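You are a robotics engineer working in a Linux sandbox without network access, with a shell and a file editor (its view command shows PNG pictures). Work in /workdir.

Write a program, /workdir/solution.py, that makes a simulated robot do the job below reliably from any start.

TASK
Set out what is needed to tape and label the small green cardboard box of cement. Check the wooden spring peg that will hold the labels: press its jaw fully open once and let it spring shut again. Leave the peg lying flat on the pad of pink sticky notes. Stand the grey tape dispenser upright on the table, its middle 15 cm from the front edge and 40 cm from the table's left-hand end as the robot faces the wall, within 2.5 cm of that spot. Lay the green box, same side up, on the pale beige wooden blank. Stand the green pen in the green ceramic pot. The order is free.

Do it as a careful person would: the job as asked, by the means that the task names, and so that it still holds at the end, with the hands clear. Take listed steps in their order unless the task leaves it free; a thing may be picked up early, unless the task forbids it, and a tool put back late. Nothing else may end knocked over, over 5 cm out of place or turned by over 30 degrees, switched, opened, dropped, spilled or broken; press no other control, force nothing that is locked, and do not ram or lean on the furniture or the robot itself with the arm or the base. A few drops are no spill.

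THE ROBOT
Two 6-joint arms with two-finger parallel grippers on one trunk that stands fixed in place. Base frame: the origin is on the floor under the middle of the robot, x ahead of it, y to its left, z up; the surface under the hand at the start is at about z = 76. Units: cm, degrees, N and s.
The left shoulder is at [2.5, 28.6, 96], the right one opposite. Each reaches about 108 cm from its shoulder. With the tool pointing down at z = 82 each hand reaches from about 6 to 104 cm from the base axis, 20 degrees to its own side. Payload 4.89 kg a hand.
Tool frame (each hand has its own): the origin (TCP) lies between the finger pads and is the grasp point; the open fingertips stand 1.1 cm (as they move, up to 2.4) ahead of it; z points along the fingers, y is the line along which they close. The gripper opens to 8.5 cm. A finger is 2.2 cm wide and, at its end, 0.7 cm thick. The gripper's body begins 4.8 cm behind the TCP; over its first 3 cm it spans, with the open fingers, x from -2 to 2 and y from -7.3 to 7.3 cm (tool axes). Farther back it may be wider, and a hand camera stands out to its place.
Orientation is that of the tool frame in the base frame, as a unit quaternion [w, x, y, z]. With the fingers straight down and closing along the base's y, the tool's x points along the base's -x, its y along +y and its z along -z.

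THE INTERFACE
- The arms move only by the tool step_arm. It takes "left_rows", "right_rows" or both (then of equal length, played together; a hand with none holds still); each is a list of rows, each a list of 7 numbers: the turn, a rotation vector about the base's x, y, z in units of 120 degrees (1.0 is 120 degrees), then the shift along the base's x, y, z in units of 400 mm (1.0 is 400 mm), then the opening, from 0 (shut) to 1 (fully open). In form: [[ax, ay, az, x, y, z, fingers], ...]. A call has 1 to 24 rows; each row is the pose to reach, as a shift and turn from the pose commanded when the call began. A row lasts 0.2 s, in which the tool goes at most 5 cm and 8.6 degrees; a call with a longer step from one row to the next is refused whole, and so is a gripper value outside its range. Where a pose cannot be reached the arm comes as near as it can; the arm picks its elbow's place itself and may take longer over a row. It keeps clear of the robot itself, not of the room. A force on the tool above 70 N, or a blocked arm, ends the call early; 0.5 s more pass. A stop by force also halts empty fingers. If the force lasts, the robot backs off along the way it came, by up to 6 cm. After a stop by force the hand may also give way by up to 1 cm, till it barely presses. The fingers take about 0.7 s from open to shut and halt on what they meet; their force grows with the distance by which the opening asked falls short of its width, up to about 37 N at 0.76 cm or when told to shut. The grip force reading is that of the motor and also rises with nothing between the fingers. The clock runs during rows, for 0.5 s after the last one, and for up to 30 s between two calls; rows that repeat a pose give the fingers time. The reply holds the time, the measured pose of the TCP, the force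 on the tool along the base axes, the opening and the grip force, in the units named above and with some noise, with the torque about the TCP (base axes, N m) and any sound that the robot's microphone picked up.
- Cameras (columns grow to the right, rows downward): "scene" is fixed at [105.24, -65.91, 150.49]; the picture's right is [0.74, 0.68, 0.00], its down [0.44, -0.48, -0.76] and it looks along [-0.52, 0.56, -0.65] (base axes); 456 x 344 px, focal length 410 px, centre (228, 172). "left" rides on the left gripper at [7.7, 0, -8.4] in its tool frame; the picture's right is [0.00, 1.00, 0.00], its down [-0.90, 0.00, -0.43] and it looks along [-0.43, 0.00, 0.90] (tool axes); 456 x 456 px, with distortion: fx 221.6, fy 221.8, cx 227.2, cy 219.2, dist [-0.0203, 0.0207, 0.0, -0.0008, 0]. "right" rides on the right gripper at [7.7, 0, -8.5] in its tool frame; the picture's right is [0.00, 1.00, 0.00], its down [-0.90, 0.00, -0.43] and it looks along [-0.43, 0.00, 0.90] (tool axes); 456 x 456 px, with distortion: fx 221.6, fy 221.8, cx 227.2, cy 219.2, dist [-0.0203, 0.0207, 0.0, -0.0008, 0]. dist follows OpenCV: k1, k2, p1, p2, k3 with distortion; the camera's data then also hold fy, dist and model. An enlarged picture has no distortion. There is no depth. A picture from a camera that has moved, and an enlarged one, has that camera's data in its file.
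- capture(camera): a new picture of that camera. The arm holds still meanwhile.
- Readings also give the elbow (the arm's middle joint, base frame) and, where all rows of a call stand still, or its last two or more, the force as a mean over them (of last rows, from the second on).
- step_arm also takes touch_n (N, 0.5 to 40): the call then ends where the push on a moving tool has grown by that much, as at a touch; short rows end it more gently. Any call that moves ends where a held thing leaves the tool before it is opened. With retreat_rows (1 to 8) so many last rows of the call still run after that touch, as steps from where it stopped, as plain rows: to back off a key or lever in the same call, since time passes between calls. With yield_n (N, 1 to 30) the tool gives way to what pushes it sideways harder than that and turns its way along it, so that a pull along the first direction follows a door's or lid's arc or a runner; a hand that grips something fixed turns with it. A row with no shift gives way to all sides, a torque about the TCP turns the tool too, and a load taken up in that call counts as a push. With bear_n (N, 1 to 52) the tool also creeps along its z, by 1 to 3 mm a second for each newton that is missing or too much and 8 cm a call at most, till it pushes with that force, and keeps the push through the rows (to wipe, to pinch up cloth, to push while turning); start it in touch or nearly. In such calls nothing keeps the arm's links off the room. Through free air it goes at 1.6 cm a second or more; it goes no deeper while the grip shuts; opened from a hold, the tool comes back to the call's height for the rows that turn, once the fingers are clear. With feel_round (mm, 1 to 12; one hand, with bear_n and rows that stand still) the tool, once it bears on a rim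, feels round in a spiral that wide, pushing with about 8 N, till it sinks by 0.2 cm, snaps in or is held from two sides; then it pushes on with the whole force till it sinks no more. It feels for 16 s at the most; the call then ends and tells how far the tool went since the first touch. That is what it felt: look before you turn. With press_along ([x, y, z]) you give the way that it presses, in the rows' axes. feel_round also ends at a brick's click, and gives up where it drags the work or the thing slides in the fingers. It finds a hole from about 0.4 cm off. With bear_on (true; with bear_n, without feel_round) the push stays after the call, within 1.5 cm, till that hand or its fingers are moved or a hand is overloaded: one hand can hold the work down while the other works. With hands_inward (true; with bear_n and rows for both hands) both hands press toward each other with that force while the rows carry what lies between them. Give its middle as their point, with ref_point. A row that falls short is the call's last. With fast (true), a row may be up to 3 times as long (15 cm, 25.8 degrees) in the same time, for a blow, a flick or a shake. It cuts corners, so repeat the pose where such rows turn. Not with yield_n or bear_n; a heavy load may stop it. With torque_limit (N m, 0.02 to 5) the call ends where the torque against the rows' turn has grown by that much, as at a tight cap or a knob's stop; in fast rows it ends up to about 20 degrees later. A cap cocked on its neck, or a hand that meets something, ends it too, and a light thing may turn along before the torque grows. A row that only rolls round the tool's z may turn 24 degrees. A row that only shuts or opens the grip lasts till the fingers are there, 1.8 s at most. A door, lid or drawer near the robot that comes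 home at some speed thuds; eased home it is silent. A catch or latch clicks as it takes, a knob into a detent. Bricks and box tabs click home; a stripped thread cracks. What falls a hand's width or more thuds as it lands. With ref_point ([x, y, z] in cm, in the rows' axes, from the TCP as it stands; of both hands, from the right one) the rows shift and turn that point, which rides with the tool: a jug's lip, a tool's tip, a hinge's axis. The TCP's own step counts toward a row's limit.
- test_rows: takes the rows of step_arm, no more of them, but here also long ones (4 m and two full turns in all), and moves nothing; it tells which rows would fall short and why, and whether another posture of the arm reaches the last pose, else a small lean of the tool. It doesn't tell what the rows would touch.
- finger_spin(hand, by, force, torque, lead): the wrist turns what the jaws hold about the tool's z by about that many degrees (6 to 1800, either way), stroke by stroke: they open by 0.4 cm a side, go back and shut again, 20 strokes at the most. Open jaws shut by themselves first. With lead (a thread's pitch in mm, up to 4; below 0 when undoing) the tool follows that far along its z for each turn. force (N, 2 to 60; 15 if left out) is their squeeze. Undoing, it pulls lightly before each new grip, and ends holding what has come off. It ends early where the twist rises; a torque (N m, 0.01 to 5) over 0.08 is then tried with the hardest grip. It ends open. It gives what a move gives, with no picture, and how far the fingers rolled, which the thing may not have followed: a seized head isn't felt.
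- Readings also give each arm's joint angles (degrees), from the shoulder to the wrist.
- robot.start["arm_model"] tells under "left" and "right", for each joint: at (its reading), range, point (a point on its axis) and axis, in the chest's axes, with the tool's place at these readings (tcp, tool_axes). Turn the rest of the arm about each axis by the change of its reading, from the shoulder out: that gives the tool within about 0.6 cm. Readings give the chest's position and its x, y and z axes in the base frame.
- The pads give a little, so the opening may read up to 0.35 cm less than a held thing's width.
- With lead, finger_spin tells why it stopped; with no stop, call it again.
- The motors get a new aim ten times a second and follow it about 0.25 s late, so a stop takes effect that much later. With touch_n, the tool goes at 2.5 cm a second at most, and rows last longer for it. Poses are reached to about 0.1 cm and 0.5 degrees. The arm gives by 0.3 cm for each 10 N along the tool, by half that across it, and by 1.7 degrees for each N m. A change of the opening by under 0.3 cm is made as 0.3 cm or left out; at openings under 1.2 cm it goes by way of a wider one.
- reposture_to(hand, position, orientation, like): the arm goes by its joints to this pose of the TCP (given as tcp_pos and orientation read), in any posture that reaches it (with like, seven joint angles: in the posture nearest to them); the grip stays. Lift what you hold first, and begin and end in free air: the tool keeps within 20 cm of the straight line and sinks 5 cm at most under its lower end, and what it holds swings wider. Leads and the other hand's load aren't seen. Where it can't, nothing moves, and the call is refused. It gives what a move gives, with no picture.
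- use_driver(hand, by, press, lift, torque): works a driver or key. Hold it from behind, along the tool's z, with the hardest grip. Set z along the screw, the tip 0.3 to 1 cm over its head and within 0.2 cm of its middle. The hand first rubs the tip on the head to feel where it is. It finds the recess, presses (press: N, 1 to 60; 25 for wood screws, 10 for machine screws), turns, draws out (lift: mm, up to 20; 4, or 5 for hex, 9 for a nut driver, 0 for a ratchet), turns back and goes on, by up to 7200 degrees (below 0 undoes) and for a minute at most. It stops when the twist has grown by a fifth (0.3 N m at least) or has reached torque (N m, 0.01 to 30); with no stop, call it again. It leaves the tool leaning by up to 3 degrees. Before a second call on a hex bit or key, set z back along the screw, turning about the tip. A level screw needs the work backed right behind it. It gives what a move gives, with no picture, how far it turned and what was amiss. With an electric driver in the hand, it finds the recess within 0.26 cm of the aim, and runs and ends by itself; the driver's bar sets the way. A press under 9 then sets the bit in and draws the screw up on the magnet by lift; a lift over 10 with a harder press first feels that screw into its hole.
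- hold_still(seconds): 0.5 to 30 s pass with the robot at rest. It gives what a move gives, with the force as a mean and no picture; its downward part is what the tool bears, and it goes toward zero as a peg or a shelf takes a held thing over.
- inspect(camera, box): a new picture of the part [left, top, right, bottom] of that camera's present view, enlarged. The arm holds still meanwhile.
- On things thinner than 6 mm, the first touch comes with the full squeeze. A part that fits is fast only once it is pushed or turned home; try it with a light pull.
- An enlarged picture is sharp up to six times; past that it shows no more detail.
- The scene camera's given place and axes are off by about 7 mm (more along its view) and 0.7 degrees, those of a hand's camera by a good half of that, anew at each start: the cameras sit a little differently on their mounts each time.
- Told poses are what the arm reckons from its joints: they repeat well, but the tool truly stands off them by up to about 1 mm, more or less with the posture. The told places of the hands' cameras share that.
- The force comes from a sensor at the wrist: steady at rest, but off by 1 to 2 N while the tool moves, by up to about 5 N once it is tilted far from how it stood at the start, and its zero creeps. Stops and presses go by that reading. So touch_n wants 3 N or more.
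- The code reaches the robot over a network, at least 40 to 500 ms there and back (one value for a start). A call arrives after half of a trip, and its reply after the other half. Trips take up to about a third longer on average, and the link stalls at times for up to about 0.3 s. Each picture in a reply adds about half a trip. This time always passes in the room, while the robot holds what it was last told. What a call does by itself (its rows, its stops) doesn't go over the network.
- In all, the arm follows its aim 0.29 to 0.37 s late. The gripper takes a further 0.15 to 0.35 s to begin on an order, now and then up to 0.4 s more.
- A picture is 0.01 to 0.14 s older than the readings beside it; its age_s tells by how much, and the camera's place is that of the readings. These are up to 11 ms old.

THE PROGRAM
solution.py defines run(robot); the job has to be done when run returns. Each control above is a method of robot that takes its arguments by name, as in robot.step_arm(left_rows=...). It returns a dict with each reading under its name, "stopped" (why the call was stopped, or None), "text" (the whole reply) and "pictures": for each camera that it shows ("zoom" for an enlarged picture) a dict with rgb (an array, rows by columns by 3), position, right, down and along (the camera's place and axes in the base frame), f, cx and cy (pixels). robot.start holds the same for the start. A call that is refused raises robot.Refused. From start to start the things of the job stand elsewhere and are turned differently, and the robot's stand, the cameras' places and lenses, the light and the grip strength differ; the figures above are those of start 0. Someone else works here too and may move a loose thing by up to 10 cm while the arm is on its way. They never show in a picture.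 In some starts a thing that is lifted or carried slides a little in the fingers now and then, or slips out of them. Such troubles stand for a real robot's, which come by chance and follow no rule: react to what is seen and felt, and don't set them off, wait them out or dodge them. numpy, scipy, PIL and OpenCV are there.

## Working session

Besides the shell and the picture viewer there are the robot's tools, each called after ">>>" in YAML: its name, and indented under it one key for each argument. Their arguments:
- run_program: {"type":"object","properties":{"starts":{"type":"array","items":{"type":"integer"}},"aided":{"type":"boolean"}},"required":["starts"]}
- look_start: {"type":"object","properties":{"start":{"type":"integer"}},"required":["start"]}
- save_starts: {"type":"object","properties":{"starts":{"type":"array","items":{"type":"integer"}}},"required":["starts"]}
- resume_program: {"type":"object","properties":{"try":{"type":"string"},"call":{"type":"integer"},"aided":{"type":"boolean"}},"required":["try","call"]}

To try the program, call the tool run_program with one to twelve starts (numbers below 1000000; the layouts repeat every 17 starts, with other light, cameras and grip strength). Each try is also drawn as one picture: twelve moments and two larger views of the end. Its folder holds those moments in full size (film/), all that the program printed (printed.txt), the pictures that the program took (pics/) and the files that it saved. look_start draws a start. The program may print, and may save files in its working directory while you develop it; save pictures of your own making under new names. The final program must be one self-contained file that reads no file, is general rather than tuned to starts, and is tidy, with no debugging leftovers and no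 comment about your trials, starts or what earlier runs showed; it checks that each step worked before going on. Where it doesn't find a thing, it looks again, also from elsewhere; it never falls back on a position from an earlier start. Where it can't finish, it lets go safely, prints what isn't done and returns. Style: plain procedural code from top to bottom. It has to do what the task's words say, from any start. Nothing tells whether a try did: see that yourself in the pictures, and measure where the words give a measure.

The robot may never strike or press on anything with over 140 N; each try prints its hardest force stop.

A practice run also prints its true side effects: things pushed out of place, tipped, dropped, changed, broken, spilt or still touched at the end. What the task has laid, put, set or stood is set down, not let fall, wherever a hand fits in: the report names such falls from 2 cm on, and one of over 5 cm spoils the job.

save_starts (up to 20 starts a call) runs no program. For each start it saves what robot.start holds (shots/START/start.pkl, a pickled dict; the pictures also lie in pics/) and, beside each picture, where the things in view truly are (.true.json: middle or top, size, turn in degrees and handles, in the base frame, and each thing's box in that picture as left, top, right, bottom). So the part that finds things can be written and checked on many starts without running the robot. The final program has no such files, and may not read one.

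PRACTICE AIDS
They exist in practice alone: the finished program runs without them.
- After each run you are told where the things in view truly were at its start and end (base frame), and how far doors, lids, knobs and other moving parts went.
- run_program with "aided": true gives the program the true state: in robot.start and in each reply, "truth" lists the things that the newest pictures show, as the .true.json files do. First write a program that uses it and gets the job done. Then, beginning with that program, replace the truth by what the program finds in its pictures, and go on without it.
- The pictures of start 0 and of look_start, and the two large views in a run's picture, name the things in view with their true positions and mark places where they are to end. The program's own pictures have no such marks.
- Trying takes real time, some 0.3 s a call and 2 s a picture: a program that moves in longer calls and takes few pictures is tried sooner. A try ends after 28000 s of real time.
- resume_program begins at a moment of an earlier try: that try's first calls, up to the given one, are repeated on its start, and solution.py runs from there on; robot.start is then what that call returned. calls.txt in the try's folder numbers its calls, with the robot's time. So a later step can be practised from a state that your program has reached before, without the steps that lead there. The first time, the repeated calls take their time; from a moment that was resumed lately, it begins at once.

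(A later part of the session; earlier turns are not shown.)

>>> run_program:
  starts: [107,108,109,110,111,112,113,114,115,116]

```text
start 107: the program ran to its end; ended at 195 s after 132 calls; force stops 0; side effects: none; picture: runs/015_start107/film.png
truly, at the start (base frame, cm): peg jaw middle [51.5, -45.1, 76.9], turned to -0.0 degrees (shut 0.0, open 14.0); spring peg middle [52.1, -44.9, 76.3], turned -165.0 degrees; sticky notes middle [38.9, -0.1, 76.5], turned 39.0 degrees; tape dispenser middle [53.1, -6.6, 79.6], turned -90.0 degrees; table front top [48.0, -15.0, 76.0], turned -90.0 degrees; pen middle [59.6, 8.7, 76.5], turned 179.0 degrees; stick pot middle [72.5, 7.9, 79.7], turned 165.0 degrees; cement box middle [84.6, 0.3, 78.3], turned 87.0 degrees; wood blank middle [65.0, 20.0, 76.3], turned -87.0 degrees; wood blank middle [65.0, 31.0, 76.3], turned -94.0 degrees; sponge middle [75.0, 22.0, 77.6]; epoxy resin bottle cap middle [88.1, -24.8, 87.1], turned -88.0 degrees; brooch base middle [65.0, -45.5, 76.1], turned -90.0 degrees; spoon brooch middle [77.7, -16.8, 77.0], turned -90.0 degrees; paper sheet middle [78.0, -15.2, 76.0], its own corners [[64.1, 2.5, 76.0], [64.1, -33.0, 76.0], [92.0, -33.0, 76.0], [92.0, 2.5, 76.0]], 100% lying open; crystal cluster middle [77.4, -9.0, 76.5], turned -90.0 degrees
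truly, at the end (base frame, cm): peg jaw middle [38.5, -0.5, 77.9], turned to -0.0 degrees (shut 0.0, open 14.0); spring peg middle [39.1, -0.2, 77.3], turned -155.0 degrees; sticky notes middle [38.9, -0.1, 76.5], turned 39.0 degrees; tape dispenser middle [50.1, 25.1, 79.6], turned -90.0 degrees; table front top [48.0, -15.0, 76.0], turned -90.0 degrees; pen middle [71.5, 8.8, 82.4], turned 128.0 degrees; stick pot middle [72.5, 7.8, 79.7], turned 165.0 degrees; cement box middle [64.9, 19.9, 78.9], turned 94.0 degrees; wood blank middle [65.0, 20.0, 76.3], turned -87.0 degrees; wood blank middle [65.0, 31.0, 76.3], turned -94.0 degrees; cement box flap middle [65.3, 14.6, 77.7], turned to -0.0 degrees (shut 0.0, open 150.0); sponge middle [75.0, 22.0, 77.6]; epoxy resin bottle cap middle [88.1, -24.8, 87.1], turned -88.0 degrees; brooch base middle [65.0, -45.5, 76.1], turned -90.0 degrees; spoon brooch middle [77.7, -16.8, 77.0], turned -90.0 degrees; paper sheet middle [78.0, -15.2, 76.0], its own corners [[64.1, 2.5, 76.0], [64.1, -33.0, 76.0], [92.0, -33.0, 76.0], [92.0, 2.5, 76.0]], 100% lying open
truly, parts that move: peg jaw turns from 0 (shut) to 14 (open) degrees: -0 at the start, -0 to 14 on the way, -0 at the end; cement box flap turns from 0 (shut) to 150 (open) degrees: -0 at the start, -0 to -0 on the way, -0 at the end
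dispenser: it slipped out of the fingers

start 108: the program ran to its end; ended at 179 s after 132 calls; force stops 0; side effects: none; picture: runs/015_start108/film.png
truly, at the start (base frame, cm): peg jaw middle [64.2, -21.1, 76.9], turned to -0.0 degrees (shut 0.0, open 14.0); spring peg middle [63.7, -20.7, 76.3], turned -37.0 degrees; sticky notes middle [63.7, -31.2, 76.5], turned -162.0 degrees; tape dispenser middle [56.4, 4.9, 79.6], turned -90.0 degrees; table front top [53.0, -10.0, 76.0], turned -90.0 degrees; pen middle [62.0, 17.0, 76.5], turned -90.0 degrees; stick pot middle [79.4, 15.5, 79.7], turned 16.0 degrees; cement box middle [86.5, 1.4, 78.3], turned -91.0 degrees; wood blank middle [67.9, 18.7, 76.3], turned 78.0 degrees; spoon brooch middle [82.7, -11.8, 77.0], turned -90.0 degrees; paper sheet middle [83.0, -10.2, 76.0], its own corners [[69.1, 7.5, 76.0], [69.1, -28.0, 76.0], [97.0, -28.0, 76.0], [97.0, 7.5, 76.0]], 100% lying open; crystal cluster middle [82.4, -4.0, 76.5], turned -90.0 degrees; wood blank middle [70.0, 36.0, 76.3], turned -94.0 degrees; brooch base middle [70.0, -40.5, 76.1], turned -90.0 degrees; epoxy resin bottle cap middle [93.1, -19.8, 87.1], turned -88.0 degrees
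truly, at the end (base frame, cm): peg jaw middle [64.2, -31.7, 77.9], turned to -0.0 degrees (shut 0.0, open 14.0); spring peg middle [63.6, -31.4, 77.3], turned -26.0 degrees; sticky notes middle [63.7, -31.2, 76.5], turned -162.0 degrees; tape dispenser middle [54.9, 30.0, 79.6], turned -90.0 degrees; table front top [53.0, -10.0, 76.0], turned -90.0 degrees; pen middle [79.4, 16.7, 82.4], turned -101.0 degrees; stick pot middle [79.4, 15.4, 79.7], turned 16.0 degrees; cement box middle [67.7, 18.5, 78.9], turned -102.0 degrees; wood blank middle [67.9, 18.7, 76.3], turned 78.0 degrees; spoon brooch middle [82.7, -11.8, 77.0], turned -90.0 degrees; paper sheet middle [83.0, -10.2, 76.0], its own corners [[69.1, 7.5, 76.0], [69.1, -28.0, 76.0], [97.0, -28.0, 76.0], [97.0, 7.5, 76.0]], 100% lying open; crystal cluster middle [82.4, -4.0, 76.5], turned -90.0 degrees; wood blank middle [70.0, 36.0, 76.3], turned -94.0 degrees; brooch base middle [70.0, -40.5, 76.1], turned -90.0 degrees; epoxy resin bottle cap middle [93.1, -19.8, 87.1], turned -88.0 degrees
truly, parts that move: peg jaw turns from 0 (shut) to 14 (open) degrees: -0 at the start, -0 to 14 on the way, -0 at the end; cement box flap turns from 0 (shut) to 150 (open) degrees: -0 at the start, -0 to -0 on the way, -0 at the end
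pen: it slipped out of the fingers

start 109: the program ran to its end; ended at 243 s after 165 calls; force stops 0; side effects: none; picture: runs/015_start109/film.png
truly, at the start (base frame, cm): peg jaw middle [53.7, -38.6, 76.9], turned to -0.0 degrees (shut 0.0, open 14.0); spring peg middle [53.6, -39.2, 76.3], turned 76.0 degrees; sticky notes middle [35.1, -49.2, 76.5], turned 85.0 degrees; tape dispenser middle [46.3, -11.3, 79.6], turned -90.0 degrees; table front top [43.0, -20.0, 76.0], turned -90.0 degrees; pen middle [49.7, 4.5, 76.5], turned 156.0 degrees; stick pot middle [66.4, 3.6, 79.7], turned 92.0 degrees; cement box middle [65.1, -6.3, 78.3], turned -118.0 degrees; wood blank middle [70.2, 29.9, 76.3], turned 115.0 degrees; epoxy resin bottle cap middle [83.1, -29.8, 87.1], turned -88.0 degrees; wood blank middle [60.0, 26.0, 76.3], turned -94.0 degrees; sponge middle [70.0, 17.0, 77.6]; spoon brooch middle [72.7, -21.8, 77.0], turned -90.0 degrees; paper sheet middle [73.0, -20.2, 76.0], its own corners [[59.1, -2.5, 76.0], [59.1, -38.0, 76.0], [87.0, -38.0, 76.0], [87.0, -2.5, 76.0]], 100% lying open; epoxy resin bottle middle [83.1, -29.8, 81.8], turned -88.0 degrees; brooch base middle [60.0, -50.5, 76.1], turned -90.0 degrees
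truly, at the end (base frame, cm): peg jaw middle [34.8, -48.5, 77.9], turned to -0.0 degrees (shut 0.0, open 14.0); spring peg middle [35.2, -49.0, 77.3], turned 131.0 degrees; sticky notes middle [35.1, -49.2, 76.5], turned 85.0 degrees; tape dispenser middle [44.6, 19.8, 79.6], turned -90.0 degrees; table front top [43.0, -20.0, 76.0], turned -90.0 degrees; pen middle [65.1, 4.1, 82.4], turned 151.0 degrees; stick pot middle [66.4, 3.6, 79.7], turned 92.0 degrees; cement box middle [69.8, 30.0, 78.9], turned -66.0 degrees; wood blank middle [70.2, 29.9, 76.3], turned 115.0 degrees; epoxy resin bottle cap middle [83.0, -29.8, 87.1], turned -88.0 degrees; wood blank middle [60.0, 26.0, 76.3], turned -94.0 degrees; sponge middle [70.0, 17.0, 77.6]; spoon brooch middle [72.7, -21.6, 77.0], turned -91.0 degrees; paper sheet middle [73.0, -20.1, 76.0], its own corners [[59.2, -2.2, 76.0], [58.9, -37.8, 76.0], [86.8, -38.0, 76.0], [87.1, -2.4, 76.0]], 100% lying open; epoxy resin bottle middle [83.0, -29.8, 81.8], turned -88.0 degrees; brooch base middle [60.0, -50.5, 76.1], turned -90.0 degrees
truly, parts that move: peg jaw turns from 0 (shut) to 14 (open) degrees: -0 at the start, -0 to 14 on the way, -0 at the end; cement box flap turns from 0 (shut) to 150 (open) degrees: -0 at the start, -0 to -0 on the way, -0 at the end; dial turns from 0 (shut) to 355 (open) degrees: 0 at the start, 0 to 0 on the way, 0 at the end
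pen: it slipped out of the fingers
pen: the fingers closed to 0.0 cm

start 110: the program ran to its end; ended at 207 s after 147 calls; force stops 0; side effects: none; picture: runs/015_start110/film.png
truly, at the start (base frame, cm): peg jaw middle [62.3, -22.8, 76.9], turned to -0.0 degrees (shut 0.0, open 14.0); spring peg middle [62.9, -22.9, 76.3], turned 174.0 degrees; sticky notes middle [61.7, -36.0, 76.5], turned 180.0 degrees; tape dispenser middle [57.8, 1.1, 79.6], turned -90.0 degrees; table front top [53.0, -10.0, 76.0], turned -90.0 degrees; pen middle [65.1, 13.7, 76.5], turned -161.0 degrees; stick pot middle [84.6, 15.8, 79.7], turned 170.0 degrees; cement box middle [79.6, 5.8, 78.3], turned 38.0 degrees; wood blank middle [68.0, 45.9, 76.3], turned -175.0 degrees; spoon brooch middle [82.7, -11.8, 77.0], turned -90.0 degrees; paper sheet middle [83.0, -10.2, 76.0], its own corners [[69.1, 7.5, 76.0], [69.1, -28.0, 76.0], [97.0, -28.0, 76.0], [97.0, 7.5, 76.0]], 100% lying open; brooch base middle [70.0, -40.5, 76.1], turned -90.0 degrees; crystal cluster middle [82.4, -4.0, 76.5], turned -90.0 degrees; wood blank middle [70.0, 36.0, 76.3], turned -94.0 degrees; epoxy resin bottle cap middle [93.1, -19.8, 87.1], turned -88.0 degrees
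truly, at the end (base frame, cm): peg jaw middle [61.1, -35.8, 77.9], turned to -0.0 degrees (shut 0.0, open 14.0); spring peg middle [61.8, -35.8, 77.3], turned 178.0 degrees; sticky notes middle [61.7, -36.0, 76.5], turned 180.0 degrees; tape dispenser middle [55.0, 29.7, 79.6], turned -90.0 degrees; table front top [53.0, -10.0, 76.0], turned -90.0 degrees; pen middle [85.8, 16.3, 82.3], turned -171.0 degrees; stick pot middle [84.6, 15.8, 79.7], turned 169.0 degrees; cement box middle [67.9, 45.8, 78.9], turned 4.0 degrees; wood blank middle [68.0, 45.9, 76.3], turned -174.0 degrees; spoon brooch middle [82.7, -11.8, 77.0], turned -90.0 degrees; paper sheet middle [83.0, -10.2, 76.0], its own corners [[69.1, 7.5, 76.0], [69.1, -28.0, 76.0], [97.0, -28.0, 76.0], [97.0, 7.5, 76.0]], 100% lying open; brooch base middle [70.0, -40.5, 76.1], turned -90.0 degrees; crystal cluster middle [82.4, -4.0, 76.5], turned -90.0 degrees; wood blank middle [70.0, 36.0, 76.3], turned -94.0 degrees; epoxy resin bottle cap middle [93.1, -19.8, 87.1], turned -88.0 degrees
truly, parts that move: peg jaw turns from 0 (shut) to 14 (open) degrees: -0 at the start, -0 to 14 on the way, -0 at the end; cement box flap turns from 0 (shut) to 150 (open) degrees: -0 at the start, -0 to -0 on the way, -0 at the end; dial turns from 0 (shut) to 355 (open) degrees: 0 at the start, 0 to 0 on the way, 0 at the end
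pen: it slipped out of the fingers

start 111: the program ran to its end; ended at 185 s after 120 calls; force stops 0; side effects: none; picture: runs/015_start111/film.png
truly, at the start (base frame, cm): peg jaw middle [67.1, -32.0, 76.9], turned to -0.0 degrees (shut 0.0, open 14.0); spring peg middle [67.0, -32.6, 76.3], turned 82.0 degrees; sticky notes middle [57.7, -25.4, 76.5], turned -160.0 degrees; tape dispenser middle [53.3, -5.3, 79.6], turned -90.0 degrees; table front top [53.0, -20.0, 76.0], turned -90.0 degrees; pen middle [62.0, 7.0, 76.5], turned -90.0 degrees; stick pot middle [79.0, 3.3, 79.7], turned -2.0 degrees; cement box middle [76.8, -5.7, 78.3], turned -17.0 degrees; wood blank middle [69.2, 11.0, 76.3], turned 161.0 degrees; cement box flap middle [71.8, -4.2, 77.1], turned to -0.0 degrees (shut 0.0, open 150.0); wood blank middle [70.0, 26.0, 76.3], turned -94.0 degrees; sponge middle [80.0, 17.0, 77.6]; spoon brooch middle [82.7, -21.8, 77.0], turned -90.0 degrees; crystal cluster middle [82.4, -14.0, 76.5], turned -90.0 degrees; paper sheet middle [83.0, -20.2, 76.0], its own corners [[69.1, -2.5, 76.0], [69.1, -38.0, 76.0], [97.0, -38.0, 76.0], [97.0, -2.5, 76.0]], 100% lying open
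truly, at the end (base frame, cm): peg jaw middle [57.9, -24.7, 77.9], turned to -0.0 degrees (shut 0.0, open 14.0); spring peg middle [57.8, -25.3, 77.3], turned 79.0 degrees; sticky notes middle [57.7, -25.4, 76.5], turned -160.0 degrees; tape dispenser middle [54.9, 20.1, 79.6], turned -90.0 degrees; table front top [53.0, -20.0, 76.0], turned -90.0 degrees; pen middle [79.6, 2.0, 82.4], turned -62.0 degrees; stick pot middle [79.0, 3.3, 79.7], turned -2.0 degrees; cement box middle [69.3, 10.8, 78.9], turned 146.0 degrees; wood blank middle [69.2, 11.0, 76.3], turned 161.0 degrees; wood blank middle [70.0, 26.0, 76.3], turned -94.0 degrees; sponge middle [80.0, 17.0, 77.6]; spoon brooch middle [82.7, -21.8, 77.0], turned -90.0 degrees; crystal cluster middle [82.4, -14.0, 76.5], turned -90.0 degrees; paper sheet middle [83.0, -20.2, 76.0], its own corners [[69.1, -2.5, 76.0], [69.1, -38.0, 76.0], [97.0, -38.0, 76.0], [97.0, -2.5, 76.0]], 100% lying open
truly, parts that move: peg jaw turns from 0 (shut) to 14 (open) degrees: -0 at the start, -0 to 14 on the way, -0 at the end; cement box flap turns from 0 (shut) to 150 (open) degrees: -0 at the start, -0 to -0 on the way, -0 at the end

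start 112: the program ran to its end; ended at 181 s after 121 calls; force stops 0; side effects: none; picture: runs/015_start112/film.png
truly, at the start (base frame, cm): peg jaw middle [64.6, -31.8, 76.9], turned to -0.0 degrees (shut 0.0, open 14.0); spring peg middle [65.2, -31.6, 76.3], turned -158.0 degrees; sticky notes middle [45.6, -15.2, 76.5], turned -119.0 degrees; tape dispenser middle [40.1, 1.9, 79.6], turned -90.0 degrees; table front top [43.0, -10.0, 76.0], turned -90.0 degrees; pen middle [47.9, 19.4, 76.5], turned 173.0 degrees; stick pot middle [64.9, 15.9, 79.7], turned 83.0 degrees; cement box middle [76.0, 6.9, 78.3], turned -19.0 degrees; wood blank middle [69.9, 40.4, 76.3], turned -21.0 degrees; wood blank middle [60.0, 36.0, 76.3], turned -94.0 degrees; sponge middle [70.0, 27.0, 77.6]; polishing cloth middle [66.0, 59.0, 76.1], its own corners [[58.2, 65.3, 76.1], [59.6, 51.5, 76.1], [73.4, 53.1, 76.1], [71.8, 66.8, 76.1]], 96% lying open; epoxy resin bottle cap middle [83.1, -19.8, 87.1], turned -88.0 degrees; glue brush middle [78.5, 33.0, 76.5], turned -82.0 degrees; spoon brooch middle [72.7, -11.8, 77.0], turned -90.0 degrees; paper sheet middle [73.0, -10.2, 76.0], its own corners [[59.1, 7.6, 76.0], [59.1, -28.0, 76.0], [87.0, -28.0, 76.0], [87.0, 7.6, 76.0]], 100% lying open
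truly, at the end (base frame, cm): peg jaw middle [45.1, -15.5, 77.9], turned to -0.0 degrees (shut 0.0, open 14.0); spring peg middle [45.7, -15.4, 77.3], turned -164.0 degrees; sticky notes middle [45.6, -15.2, 76.5], turned -119.0 degrees; tape dispenser middle [45.0, 29.8, 79.6], turned -90.0 degrees; table front top [43.0, -10.0, 76.0], turned -90.0 degrees; pen middle [65.8, 14.9, 82.4], turned 152.0 degrees; stick pot middle [64.9, 15.8, 79.7], turned 84.0 degrees; cement box middle [69.6, 40.0, 78.9], turned -21.0 degrees; wood blank middle [69.9, 40.4, 76.3], turned -21.0 degrees; wood blank middle [60.0, 36.0, 76.3], turned -94.0 degrees; sponge middle [70.0, 27.0, 77.6]; polishing cloth middle [66.0, 59.0, 76.1], its own corners [[58.2, 65.3, 76.1], [59.6, 51.5, 76.1], [73.4, 53.1, 76.1], [71.8, 66.8, 76.1]], 96% lying open; epoxy resin bottle cap middle [83.1, -19.8, 87.1], turned -88.0 degrees; glue brush middle [78.5, 33.0, 76.5], turned -82.0 degrees; spoon brooch middle [72.7, -11.8, 77.0], turned -90.0 degrees; paper sheet middle [73.0, -10.2, 76.0], its own corners [[59.1, 7.6, 76.0], [59.1, -28.0, 76.0], [87.0, -28.0, 76.0], [87.0, 7.6, 76.0]], 100% lying open
truly, parts that move: peg jaw turns from 0 (shut) to 14 (open) degrees: -0 at the start, -0 to 14 on the way, -0 at the end; cement box flap turns from 0 (shut) to 150 (open) degrees: -0 at the start, -0 to -0 on the way, -0 at the end

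start 113: the program ran to its end; ended at 177 s after 119 calls; force stops 0; side effects: none; picture: runs/015_start113/film.png
truly, at the start (base frame, cm): peg jaw middle [53.2, -38.8, 76.9], turned to -0.0 degrees (shut 0.0, open 14.0); spring peg middle [52.7, -39.2, 76.3], turned 36.0 degrees; sticky notes middle [38.8, -39.8, 76.5], turned 116.0 degrees; tape dispenser middle [41.1, 1.5, 79.6], turned -90.0 degrees; table front top [38.0, -15.0, 76.0], turned -90.0 degrees; pen middle [43.5, 14.4, 76.5], turned 5.0 degrees; stick pot middle [59.0, 9.0, 79.7], turned -90.0 degrees; cement box middle [76.7, 2.2, 78.3], turned -27.0 degrees; wood blank middle [66.9, 7.9, 76.3], turned -89.0 degrees; epoxy resin bottle cap middle [78.1, -24.8, 87.1], turned -88.0 degrees; epoxy resin bottle middle [78.1, -24.8, 81.8], turned -88.0 degrees; spoon brooch middle [67.7, -16.8, 77.0], turned -90.0 degrees; paper sheet middle [68.0, -15.2, 76.0], its own corners [[54.1, 2.5, 76.0], [54.1, -33.0, 76.0], [82.0, -33.0, 76.0], [82.0, 2.5, 76.0]], 100% lying open; crystal cluster middle [67.4, -9.0, 76.5], turned -90.0 degrees; craft glue tube cap middle [77.4, -12.3, 78.2], turned -87.0 degrees; sponge middle [65.0, 22.0, 77.6]
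truly, at the end (base frame, cm): peg jaw middle [39.1, -39.5, 77.9], turned to -0.0 degrees (shut 0.0, open 14.0); spring peg middle [38.6, -39.8, 77.3], turned 26.0 degrees; sticky notes middle [38.8, -39.8, 76.5], turned 116.0 degrees; tape dispenser middle [39.7, 24.9, 79.6], turned -90.0 degrees; table front top [38.0, -15.0, 76.0], turned -90.0 degrees; pen middle [60.3, 9.4, 82.4], turned 23.0 degrees; stick pot middle [58.9, 9.0, 79.7], turned -90.0 degrees; cement box middle [67.0, 7.9, 78.9], turned 106.0 degrees; wood blank middle [66.9, 7.9, 76.3], turned -89.0 degrees; epoxy resin bottle cap middle [78.1, -24.8, 87.1], turned -88.0 degrees; epoxy resin bottle middle [78.1, -24.8, 81.8], turned -88.0 degrees; spoon brooch middle [67.7, -16.8, 77.0], turned -90.0 degrees; paper sheet middle [68.0, -15.2, 76.0], its own corners [[54.1, 2.5, 76.0], [54.1, -33.0, 76.0], [82.0, -33.0, 76.0], [82.0, 2.5, 76.0]], 100% lying open; crystal cluster middle [67.4, -9.0, 76.5], turned -90.0 degrees; craft glue tube cap middle [77.4, -12.3, 78.2], turned -87.0 degrees; sponge middle [65.0, 22.0, 77.6]
truly, parts that move: peg jaw turns from 0 (shut) to 14 (open) degrees: -0 at the start, -0 to 14 on the way, -0 at the end; top second findings cabinet drawer slides from 0 (shut) to 125 (open) mm: 0 at the start, 0 to 0 on the way, 0 at the end; top right findings cabinet drawer slides from 0 (shut) to 125 (open) mm: 0 at the start, 0 to 0 on the way, 0 at the end; second right findings cabinet drawer slides from 0 (shut) to 125 (open) mm: 0 at the start, 0 to 0 on the way, 0 at the end; top third findings cabinet drawer slides from 0 (shut) to 125 (open) mm: 0 at the start, 0 to 0 on the way, 0 at the end; cement box flap turns from 0 (shut) to 150 (open) degrees: -0 at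 the start, -0 to -0 on the way, -0 at the end

start 114: the program ran to its end; ended at 210 s after 117 calls; force stops 0; side effects: none; picture: runs/015_start114/film.png
truly, at the start (base frame, cm): peg jaw middle [54.2, -17.7, 76.9], turned to -0.0 degrees (shut 0.0, open 14.0); spring peg middle [54.8, -17.9, 76.3], turned 159.0 degrees; sticky notes middle [40.9, -25.0, 76.5], turned -157.0 degrees; tape dispenser middle [45.2, -3.7, 79.6], turned -90.0 degrees; table front top [43.0, -20.0, 76.0], turned -90.0 degrees; pen middle [52.0, 7.0, 76.5], turned -90.0 degrees; stick pot middle [71.0, 3.7, 79.7], turned -135.0 degrees; cement box middle [76.2, -8.3, 78.3], turned -159.0 degrees; wood blank middle [58.1, 14.7, 76.3], turned -173.0 degrees; sponge middle [70.0, 17.0, 77.6]; wood blank middle [60.0, 26.0, 76.3], turned -94.0 degrees; epoxy resin bottle cap middle [83.1, -29.8, 87.1], turned -88.0 degrees; glue brush middle [78.5, 23.0, 76.5], turned -82.0 degrees; spoon brooch middle [72.7, -21.8, 77.0], turned -90.0 degrees; paper sheet middle [73.0, -20.2, 76.0], its own corners [[59.1, -2.5, 76.0], [59.1, -38.0, 76.0], [87.0, -38.0, 76.0], [87.0, -2.5, 76.0]], 100% lying open; crystal cluster middle [72.4, -14.0, 76.5], turned -90.0 degrees
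truly, at the end (base frame, cm): peg jaw middle [40.5, -24.6, 77.9], turned to -0.0 degrees (shut 0.0, open 14.0); sticky notes middle [40.9, -25.0, 76.5], turned -157.0 degrees; tape dispenser middle [44.6, 20.6, 79.6], turned -90.0 degrees; table front top [43.0, -20.0, 76.0], turned -90.0 degrees; pen middle [71.3, 2.4, 82.4], turned -72.0 degrees; stick pot middle [71.0, 3.8, 79.7], turned -135.0 degrees; cement box middle [58.1, 14.8, 78.9], turned -174.0 degrees; wood blank middle [58.1, 14.7, 76.3], turned -173.0 degrees; cement box flap middle [63.3, 15.3, 77.7], turned to -0.0 degrees (shut 0.0, open 150.0); sponge middle [70.0, 17.0, 77.6]; wood blank middle [60.0, 26.0, 76.3], turned -94.0 degrees; epoxy resin bottle cap middle [83.1, -29.8, 87.1], turned -88.0 degrees; glue brush middle [78.5, 23.0, 76.5], turned -82.0 degrees; spoon brooch middle [72.7, -21.8, 77.0], turned -90.0 degrees; paper sheet middle [73.0, -20.2, 76.0], its own corners [[59.1, -2.5, 76.0], [59.1, -38.0, 76.0], [87.0, -38.0, 76.0], [87.0, -2.5, 76.0]], 100% lying open; crystal cluster middle [72.4, -14.0, 76.5], turned -89.0 degrees
truly, parts that move: peg jaw turns from 0 (shut) to 14 (open) degrees: -0 at the start, -0 to 14 on the way, -0 at the end; dial turns from 0 (shut) to 355 (open) degrees: 0 at the start, 0 to 0 on the way, 0 at the end; cement box flap turns from 0 (shut) to 150 (open) degrees: -0 at the start, -0 to -0 on the way, -0 at the end

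start 115: the program ran to its end; ended at 242 s after 139 calls; force stops 0; side effects: none; picture: runs/015_start115/film.png
truly, at the start (base frame, cm): peg jaw middle [58.0, -18.8, 76.9], turned to -0.0 degrees (shut 0.0, open 14.0); spring peg middle [58.6, -18.7, 76.3], turned -168.0 degrees; sticky notes middle [62.5, -37.0, 76.5], turned -73.0 degrees; tape dispenser middle [56.7, -3.1, 79.6], turned -90.0 degrees; table front top [53.0, -20.0, 76.0], turned -90.0 degrees; pen middle [62.0, 7.0, 76.5], turned -90.0 degrees; stick pot middle [76.4, 5.0, 79.7], turned -174.0 degrees; cement box middle [86.8, -9.2, 78.3], turned -83.0 degrees; wood blank middle [63.6, 36.2, 76.3], turned 155.0 degrees; wood blank middle [70.0, 26.0, 76.3], turned -94.0 degrees; spoon brooch middle [82.7, -21.8, 77.0], turned -90.0 degrees; crystal cluster middle [82.4, -14.0, 76.5], turned -90.0 degrees; paper sheet middle [83.0, -20.2, 76.0], its own corners [[69.1, -2.5, 76.0], [69.1, -38.0, 76.0], [97.0, -38.0, 76.0], [97.0, -2.5, 76.0]], 100% lying open; sponge middle [80.0, 17.0, 77.6]
truly, at the end (base frame, cm): peg jaw middle [61.9, -37.3, 77.9], turned to -0.0 degrees (shut 0.0, open 14.0); spring peg middle [62.5, -37.3, 77.3], turned -178.0 degrees; sticky notes middle [62.5, -37.0, 76.5], turned -73.0 degrees; tape dispenser middle [55.4, 19.9, 79.6], turned -89.0 degrees; table front top [53.0, -20.0, 76.0], turned -90.0 degrees; pen middle [76.3, 3.7, 82.4], turned -84.0 degrees; stick pot middle [76.4, 5.2, 79.7], turned -173.0 degrees; cement box middle [63.7, 36.3, 78.9], turned -25.0 degrees; wood blank middle [63.6, 36.2, 76.3], turned 155.0 degrees; wood blank middle [70.0, 26.0, 76.3], turned -94.0 degrees; spoon brooch middle [82.7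, -21.8, 77.0], turned -90.0 degrees; crystal cluster middle [82.4, -14.0, 76.5], turned -90.0 degrees; paper sheet middle [83.0, -20.2, 76.0], its own corners [[69.1, -2.5, 76.0], [69.1, -38.0, 76.0], [97.0, -38.0, 76.0], [97.0, -2.5, 76.0]], 100% lying open; sponge middle [80.0, 17.0, 77.6]
truly, parts that move: peg jaw turns from 0 (shut) to 14 (open) degrees: -0 at the start, -0 to 14 on the way, -0 at the end; cement box flap turns from 0 (shut) to 150 (open) degrees: -0 at the start, -0 to -0 on the way, -0 at the end; dial turns from 0 (shut) to 355 (open) degrees: 0 at the start, 0 to 0 on the way, 0 at the end

start 116: the program ran to its end; ended at 205 s after 138 calls; force stops 0; side effects: none; picture: runs/015_start116/film.png
truly, at the start (base frame, cm): peg jaw middle [61.9, -20.6, 76.9], turned to -0.0 degrees (shut 0.0, open 14.0); spring peg middle [61.8, -21.2, 76.3], turned 81.0 degrees; sticky notes middle [57.5, -31.5, 76.5], turned -58.0 degrees; tape dispenser middle [54.8, -4.5, 79.6], turned -90.0 degrees; table front top [48.0, -15.0, 76.0], turned -90.0 degrees; pen middle [57.0, 12.0, 76.5], turned -90.0 degrees; stick pot middle [71.7, 7.3, 79.7], turned -136.0 degrees; cement box middle [81.9, 2.5, 78.3], turned 84.0 degrees; wood blank middle [63.0, 20.7, 76.3], turned 111.0 degrees; wood blank middle [65.0, 31.0, 76.3], turned -94.0 degrees; sponge middle [75.0, 22.0, 77.6]; epoxy resin bottle cap middle [88.1, -24.8, 87.1], turned -88.0 degrees; spoon brooch middle [77.7, -16.8, 77.0], turned -90.0 degrees
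truly, at the end (base frame, cm): peg jaw middle [57.7, -30.9, 77.9], turned to -0.0 degrees (shut 0.0, open 14.0); spring peg middle [57.6, -31.5, 77.3], turned 77.0 degrees; sticky notes middle [57.5, -31.5, 76.5], turned -58.0 degrees; tape dispenser middle [50.6, 24.9, 79.6], turned -90.0 degrees; table front top [48.0, -15.0, 76.0], turned -90.0 degrees; pen middle [72.4, 6.1, 82.4], turned -59.0 degrees; stick pot middle [71.7, 7.3, 79.7], turned -136.0 degrees; cement box middle [63.1, 20.5, 78.9], turned 110.0 degrees; wood blank middle [63.0, 20.7, 76.3], turned 111.0 degrees; cement box flap middle [64.9, 15.5, 77.7], turned to -0.0 degrees (shut 0.0, open 150.0); wood blank middle [65.0, 31.0, 76.3], turned -94.0 degrees; sponge middle [75.0, 22.0, 77.6]; epoxy resin bottle cap middle [88.1, -24.8, 87.1], turned -88.0 degrees; spoon brooch middle [77.7, -16.8, 77.0], turned -90.0 degrees
truly, parts that move: peg jaw turns from 0 (shut) to 14 (open) degrees: -0 at the start, -0 to 14 on the way, -0 at the end; cement box flap turns from 0 (shut) to 150 (open) degrees: -0 at the start, -0 to -0 on the way, -0 at the end
pen: the right arm fell short of its aim
```

View /workdir/runs/015_start116/film.png

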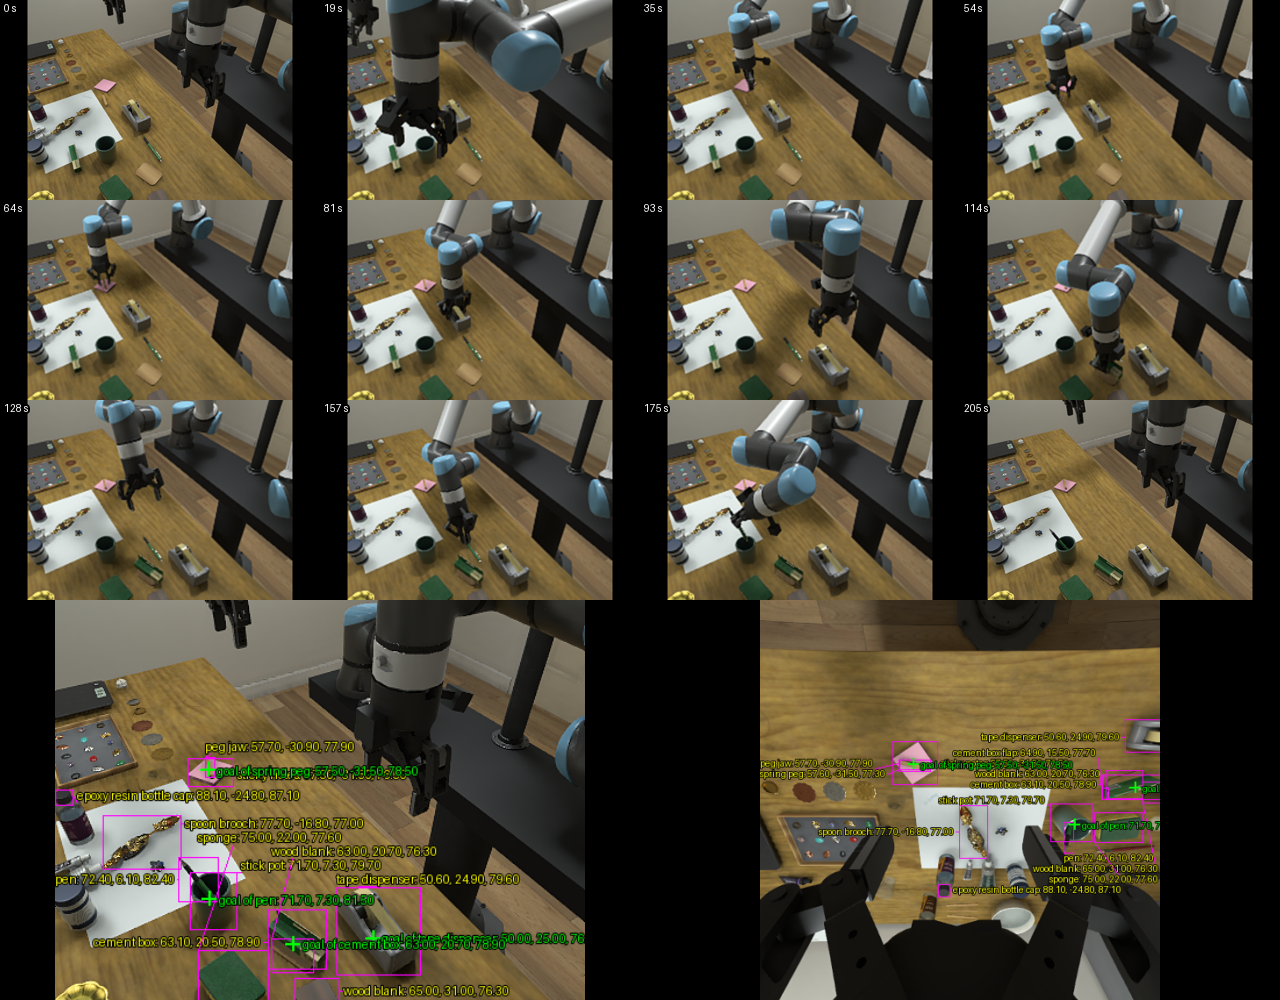

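```bash
cd /workdir/runs && sed -n 92,140p 015_start116/calls.txt | tr '\n' ';'; echo; ls 015_start116/pics | grep png | tail -16 | tr '\n' ' '; echo; sed -n 100,165p 015_start109/calls.txt | tr '\n' ';'; echo; ls 015_start109/pics | grep png | tail -20 | tr '\n' ' '; echo; ls 015_start114/pics | grep png | tail -6 | tr '\n' ' '; ls 015_start116/film
```

```text
92 129.7 s step_arm;93 129.8 s capture;94 131.6 s step_arm;95 131.6 s capture;96 133.4 s step_arm;97 135.0 s step_arm;98 138.7 s step_arm;99 138.7 s capture;100 140.1 s step_arm;101 143.2 s step_arm;102 148.1 s step_arm;103 153.1 s step_arm;104 156.6 s step_arm;105 158.2 s step_arm;106 159.5 s step_arm;107 160.7 s step_arm;108 162.2 s step_arm;109 163.6 s step_arm;110 165.1 s step_arm;111 165.2 s capture;112 167.0 s step_arm;113 167.1 s capture;114 168.7 s step_arm;115 170.0 s step_arm;116 173.6 s step_arm;117 173.7 s capture;118 175.1 s step_arm;119 180.1 s step_arm;120 182.1 s step_arm;121 183.6 s step_arm;122 185.6 s step_arm;123 187.6 s step_arm;124 187.6 s capture;125 189.2 s step_arm;126 190.3 s step_arm;127 190.4 s capture;128 192.0 s step_arm;129 193.1 s step_arm;130 194.1 s step_arm;131 194.1 s capture;132 195.5 s step_arm;133 198.0 s step_arm;134 199.2 s step_arm;135 199.2 s capture;136 200.8 s step_arm;137 202.5 s step_arm;138 205.3 s step_arm;
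074_right.png 084_right.png 089_right.png 092_right.png 097_right.png 107_right.png 113_right.png 115_right.png 120_right.png 135_right.png 137_right.png 141_right.png 150_right.png 153_right.png 157_right.png 162_right.png 
100 148.4 s step_arm;101 149.4 s step_arm;102 150.9 s step_arm;103 151.0 s capture;104 152.6 s step_arm;105 154.1 s step_arm;106 155.4 s step_arm;107 155.5 s capture;108 158.0 s step_arm;109 158.1 s capture;110 159.7 s step_arm;111 161.2 s step_arm;112 164.0 s step_arm;113 165.7 s step_arm;114 166.8 s step_arm;115 169.2 s step_arm;116 172.9 s step_arm;117 175.1 s step_arm;118 175.2 s capture;119 177.0 s step_arm;120 179.8 s step_arm;121 180.9 s step_arm;122 182.2 s step_arm;123 182.3 s capture;124 184.1 s step_arm;125 184.2 s capture;126 185.8 s step_arm;127 187.4 s step_arm;128 188.7 s step_arm;129 190.4 s step_arm;130 191.8 s step_arm;131 193.5 s step_arm;132 193.6 s capture;133 195.4 s step_arm;134 198.2 s step_arm;135 199.5 s step_arm;136 200.8 s step_arm;137 200.9 s capture;138 203.4 s step_arm;139 203.4 s capture;140 205.1 s step_arm;141 206.6 s step_arm;142 210.4 s step_arm;143 210.4 s capture;144 212.0 s step_arm;145 216.9 s step_arm;146 219.2 s step_arm;147 220.7 s step_arm;148 222.5 s step_arm;149 224.1 s step_arm;150 225.0 s step_arm;151 225.1 s capture;152 226.8 s step_arm;153 227.9 s step_arm;154 228.0 s capture;155 229.6 s step_arm;156 231.1 s step_arm;157 232.1 s step_arm;158 232.3 s capture;159 233.6 s step_arm;160 236.3 s step_arm;161 237.4 s step_arm;162 237.5 s capture;163 239.0 s step_arm;164 241.5 s step_arm;165 243.4 s step_arm;
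088_right.png 091_right.png 101_right.png 107_left.png 110_left.png 116_left.png 124_left.png 129_left.png 131_left.png 142_right.png 148_right.png 150_right.png 158_right.png 163_right.png 165_right.png 170_right.png 179_right.png 182_right.png 187_right.png 191_right.png 
116_right.png 121_right.png 130_right.png 133_right.png 137_right.png 141_right.png 00_0s.png
01_19s.png
02_35s.png
03_54s.png
04_64s.png
05_81s.png
06_93s.png
07_114s.png
08_128s.png
09_157s.png
10_175s.png
11_205s.png
```

```bash
cd /workdir && cp solution.py dev/final_v2.py && cat > solution.py <<'EOF'
def run(robot):
    print(robot.start["text"])
EOF
```

```text
(no output)
```

>>> resume_program:
  try: "runs/015_start116"
  call: 101

```text
start 116: the program ran to its end; ended at 143 s after 0 calls; force stops 0; side effects: pen is still touched; picture: runs/016_start116/film.png
truly, at the start (base frame, cm): peg jaw middle [61.9, -20.6, 76.9], turned to -0.0 degrees (shut 0.0, open 14.0); spring peg middle [61.8, -21.2, 76.3], turned 81.0 degrees; sticky notes middle [57.5, -31.5, 76.5], turned -58.0 degrees; tape dispenser middle [54.8, -4.5, 79.6], turned -90.0 degrees; table front top [48.0, -15.0, 76.0], turned -90.0 degrees; pen middle [57.0, 12.0, 76.5], turned -90.0 degrees; stick pot middle [71.7, 7.3, 79.7], turned -136.0 degrees; cement box middle [81.9, 2.5, 78.3], turned 84.0 degrees; wood blank middle [63.0, 20.7, 76.3], turned 111.0 degrees; wood blank middle [65.0, 31.0, 76.3], turned -94.0 degrees; sponge middle [75.0, 22.0, 77.6]; epoxy resin bottle cap middle [88.1, -24.8, 87.1], turned -88.0 degrees; spoon brooch middle [77.7, -16.8, 77.0], turned -90.0 degrees
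truly, at the end (base frame, cm): peg jaw middle [57.7, -30.9, 77.9], turned to -0.0 degrees (shut 0.0, open 14.0); spring peg middle [57.6, -31.5, 77.3], turned 77.0 degrees; sticky notes middle [57.5, -31.5, 76.5], turned -58.0 degrees; tape dispenser middle [50.6, 24.9, 79.6], turned -90.0 degrees; table front top [48.0, -15.0, 76.0], turned -90.0 degrees; pen middle [57.2, 12.1, 94.9], turned -90.0 degrees; stick pot middle [71.7, 7.3, 79.7], turned -136.0 degrees; cement box middle [63.1, 20.5, 78.9], turned 110.0 degrees; wood blank middle [63.0, 20.7, 76.3], turned 111.0 degrees; sponge middle [75.0, 22.0, 77.6]; wood blank middle [65.0, 31.0, 76.3], turned -94.0 degrees; crystal cluster middle [77.4, -9.0, 76.5], turned -90.0 degrees; paper sheet middle [78.0, -15.2, 76.0], its own corners [[64.1, 2.5, 76.0], [64.1, -33.0, 76.0], [92.0, -33.0, 76.0], [92.0, 2.5, 76.0]], 100% lying open; glue brush middle [83.5, 28.0, 76.5], turned -82.0 degrees; spoon brooch middle [77.7, -16.8, 77.0], turned -90.0 degrees; glue jar lid middle [92.0, -3.7, 83.8], turned -52.0 degrees
truly, parts that move: peg jaw turns from 0 (shut) to 14 (open) degrees: -0 at the start, -0 to 14 on the way, -0 at the end; cement box flap turns from 0 (shut) to 150 (open) degrees: -0 at the start, -0 to -0 on the way, -0 at the end
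clock: 143.2
left_tcp_pos: [38.04, 57.88, 107.98]
left_orientation: [-0.002, -0.002, 1.0, -0.002]
left_contact_force: [0.2, 0.4, 0.0]
left_moment: [-0.04, 0.04, -0.02]
left_grip_width: 8.52
left_gripper_force: 0.0
left_joint angles: [-48.3, -21.8, 0.0, 116.5, 94.5, 90.1, -48.1]
left_elbow: [-3.98, 29.7, 135.5]
right_tcp_pos: [57.41, 8.25, 97.09]
right_orientation: [-0.153, 0.692, 0.688, 0.158]
right_contact_force: [0.7, 0.4, 0.8]
right_moment: [-0.09, 0.06, 0.02]
right_grip_width: 0.96
right_gripper_force: 32.4
right_joint angles: [26.0, 26.0, 0.0, 90.3, 128.3, 67.5, 118.7]
right_elbow: [22.4, -33.21, 134.19]
right joints allow a turn about the tool's z of: [50.0, -290.0]
chest position: [0.0, -0.01, 95.99]
chest axes: [[1.0, -0.0001, 0.0], [0.0001, 1.0, 0.0001], [0.0, -0.0001, 1.0]]
```

>>> resume_program:
  try: "runs/015_start116"
  call: 100

```text
start 116: the program ran to its end; ended at 140 s after 0 calls; force stops 0; side effects: pen is still touched; picture: runs/017_start116/film.png
truly, at the start (base frame, cm): peg jaw middle [61.9, -20.6, 76.9], turned to -0.0 degrees (shut 0.0, open 14.0); spring peg middle [61.8, -21.2, 76.3], turned 81.0 degrees; sticky notes middle [57.5, -31.5, 76.5], turned -58.0 degrees; tape dispenser middle [54.8, -4.5, 79.6], turned -90.0 degrees; table front top [48.0, -15.0, 76.0], turned -90.0 degrees; pen middle [57.0, 12.0, 76.5], turned -90.0 degrees; stick pot middle [71.7, 7.3, 79.7], turned -136.0 degrees; cement box middle [81.9, 2.5, 78.3], turned 84.0 degrees; wood blank middle [63.0, 20.7, 76.3], turned 111.0 degrees; wood blank middle [65.0, 31.0, 76.3], turned -94.0 degrees; sponge middle [75.0, 22.0, 77.6]; epoxy resin bottle cap middle [88.1, -24.8, 87.1], turned -88.0 degrees; spoon brooch middle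 [77.7, -16.8, 77.0], turned -90.0 degrees
truly, at the end (base frame, cm): peg jaw middle [57.7, -30.9, 77.9], turned to -0.0 degrees (shut 0.0, open 14.0); spring peg middle [57.6, -31.5, 77.3], turned 77.0 degrees; sticky notes middle [57.5, -31.5, 76.5], turned -58.0 degrees; tape dispenser middle [50.6, 24.9, 79.6], turned -90.0 degrees; table front top [48.0, -15.0, 76.0], turned -90.0 degrees; pen middle [71.5, 6.9, 91.8], turned -70.0 degrees; stick pot middle [71.7, 7.3, 79.7], turned -136.0 degrees; cement box middle [63.1, 20.5, 78.9], turned 110.0 degrees; wood blank middle [63.0, 20.7, 76.3], turned 111.0 degrees; sponge middle [75.0, 22.0, 77.6]; glue jar lid middle [92.0, -3.7, 83.8], turned -52.0 degrees; crystal cluster middle [77.4, -9.0, 76.5], turned -90.0 degrees; white glue jar middle [92.0, -3.7, 80.1], turned -52.0 degrees; glue brush middle [83.5, 28.0, 76.5], turned -82.0 degrees; wood blank middle [65.0, 31.0, 76.3], turned -94.0 degrees; craft glue tube cap middle [87.4, -12.3, 78.2], turned -87.0 degrees
truly, parts that move: peg jaw turns from 0 (shut) to 14 (open) degrees: -0 at the start, -0 to 14 on the way, -0 at the end; cement box flap turns from 0 (shut) to 150 (open) degrees: -0 at the start, -0 to -0 on the way, -0 at the end
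clock: 140.1
left_tcp_pos: [38.03, 57.9, 107.98]
left_orientation: [-0.002, -0.002, 1.0, -0.002]
left_contact_force: [0.2, 0.7, -0.2]
left_moment: [-0.09, 0.02, -0.01]
left_grip_width: 8.52
left_gripper_force: 0.0
left_joint angles: [-48.4, -21.8, 0.0, 116.5, 94.5, 90.1, -48.1]
left_elbow: [-3.98, 29.7, 135.5]
right_tcp_pos: [71.44, 7.75, 96.12]
right_orientation: [0.325, 0.54, 0.741, -0.232]
right_contact_force: [2.1, -0.8, 0.1]
right_moment: [0.08, 0.34, -0.13]
right_grip_width: 0.96
right_gripper_force: 32.4
right_joint angles: [39.4, 74.6, 0.0, 2.2, 55.8, 133.1, 119.9]
right_elbow: [37.2, -15.41, 107.29]
right hand out of reach, approached as far as the arm can: row 2 (row 2: joint 3 at its end (1 is at the shoulder); short by 0.3 cm and 2.0 degrees)
right joints allow a turn about the tool's z of: [50.0, -290.0]
chest position: [0.0, 0.0, 95.99]
chest axes: [[1.0, 0.0, 0.0], [0.0, 1.0, 0.0], [0.0, 0.0, 1.0]]
```

>>> resume_program:
  try: "runs/015_start116"
  call: 98

```text
start 116: the program ran to its end; ended at 139 s after 0 calls; force stops 0; side effects: pen is still touched; picture: runs/018_start116/film.png
truly, at the start (base frame, cm): peg jaw middle [61.9, -20.6, 76.9], turned to -0.0 degrees (shut 0.0, open 14.0); spring peg middle [61.8, -21.2, 76.3], turned 81.0 degrees; sticky notes middle [57.5, -31.5, 76.5], turned -58.0 degrees; tape dispenser middle [54.8, -4.5, 79.6], turned -90.0 degrees; table front top [48.0, -15.0, 76.0], turned -90.0 degrees; pen middle [57.0, 12.0, 76.5], turned -90.0 degrees; stick pot middle [71.7, 7.3, 79.7], turned -136.0 degrees; cement box middle [81.9, 2.5, 78.3], turned 84.0 degrees; wood blank middle [63.0, 20.7, 76.3], turned 111.0 degrees; wood blank middle [65.0, 31.0, 76.3], turned -94.0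 degrees; sponge middle [75.0, 22.0, 77.6]; epoxy resin bottle cap middle [88.1, -24.8, 87.1], turned -88.0 degrees; spoon brooch middle [77.7, -16.8, 77.0], turned -90.0 degrees
truly, at the end (base frame, cm): peg jaw middle [57.7, -30.9, 77.9], turned to -0.0 degrees (shut 0.0, open 14.0); spring peg middle [57.6, -31.5, 77.3], turned 77.0 degrees; sticky notes middle [57.5, -31.5, 76.5], turned -58.0 degrees; tape dispenser middle [50.6, 24.9, 79.6], turned -90.0 degrees; table front top [48.0, -15.0, 76.0], turned -90.0 degrees; pen middle [71.4, 7.2, 91.9], turned -67.0 degrees; stick pot middle [71.7, 7.3, 79.7], turned -136.0 degrees; cement box middle [63.1, 20.5, 78.9], turned 110.0 degrees; wood blank middle [63.0, 20.7, 76.3], turned 111.0 degrees; sponge middle [75.0, 22.0, 77.6]; glue jar lid middle [92.0, -3.7, 83.8], turned -52.0 degrees; crystal cluster middle [77.4, -9.0, 76.5], turned -90.0 degrees; white glue jar middle [92.0, -3.7, 80.1], turned -52.0 degrees; glue brush middle [83.5, 28.0, 76.5], turned -82.0 degrees; wood blank middle [65.0, 31.0, 76.3], turned -94.0 degrees; craft glue tube cap middle [87.4, -12.3, 78.2], turned -87.0 degrees
truly, parts that move: peg jaw turns from 0 (shut) to 14 (open) degrees: -0 at the start, -0 to 14 on the way, -0 at the end; cement box flap turns from 0 (shut) to 150 (open) degrees: -0 at the start, -0 to -0 on the way, -0 at the end
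clock: 138.7
left_tcp_pos: [38.05, 57.9, 107.97]
left_orientation: [-0.002, -0.002, 1.0, -0.002]
left_contact_force: [0.1, 0.7, -0.3]
left_moment: [-0.08, 0.03, -0.01]
left_grip_width: 8.52
left_gripper_force: 0.0
left_joint angles: [-48.3, -21.8, 0.0, 116.5, 94.5, 90.1, -48.1]
left_elbow: [-3.98, 29.7, 135.5]
right_tcp_pos: [71.37, 8.02, 96.14]
right_orientation: [0.322, 0.533, 0.748, -0.23]
right_contact_force: [2.1, -0.5, -0.2]
right_moment: [0.01, 0.31, -0.14]
right_grip_width: 0.96
right_gripper_force: 32.4
right_joint angles: [39.6, 72.8, 0.0, 5.9, 58.3, 132.9, 118.5]
right_elbow: [36.9, -15.61, 108.59]
right joints allow a turn about the tool's z of: [50.0, -290.0]
chest position: [0.01, 0.0, 95.99]
chest axes: [[1.0, 0.0, -0.0001], [0.0, 1.0, 0.0], [0.0001, 0.0, 1.0]]
```

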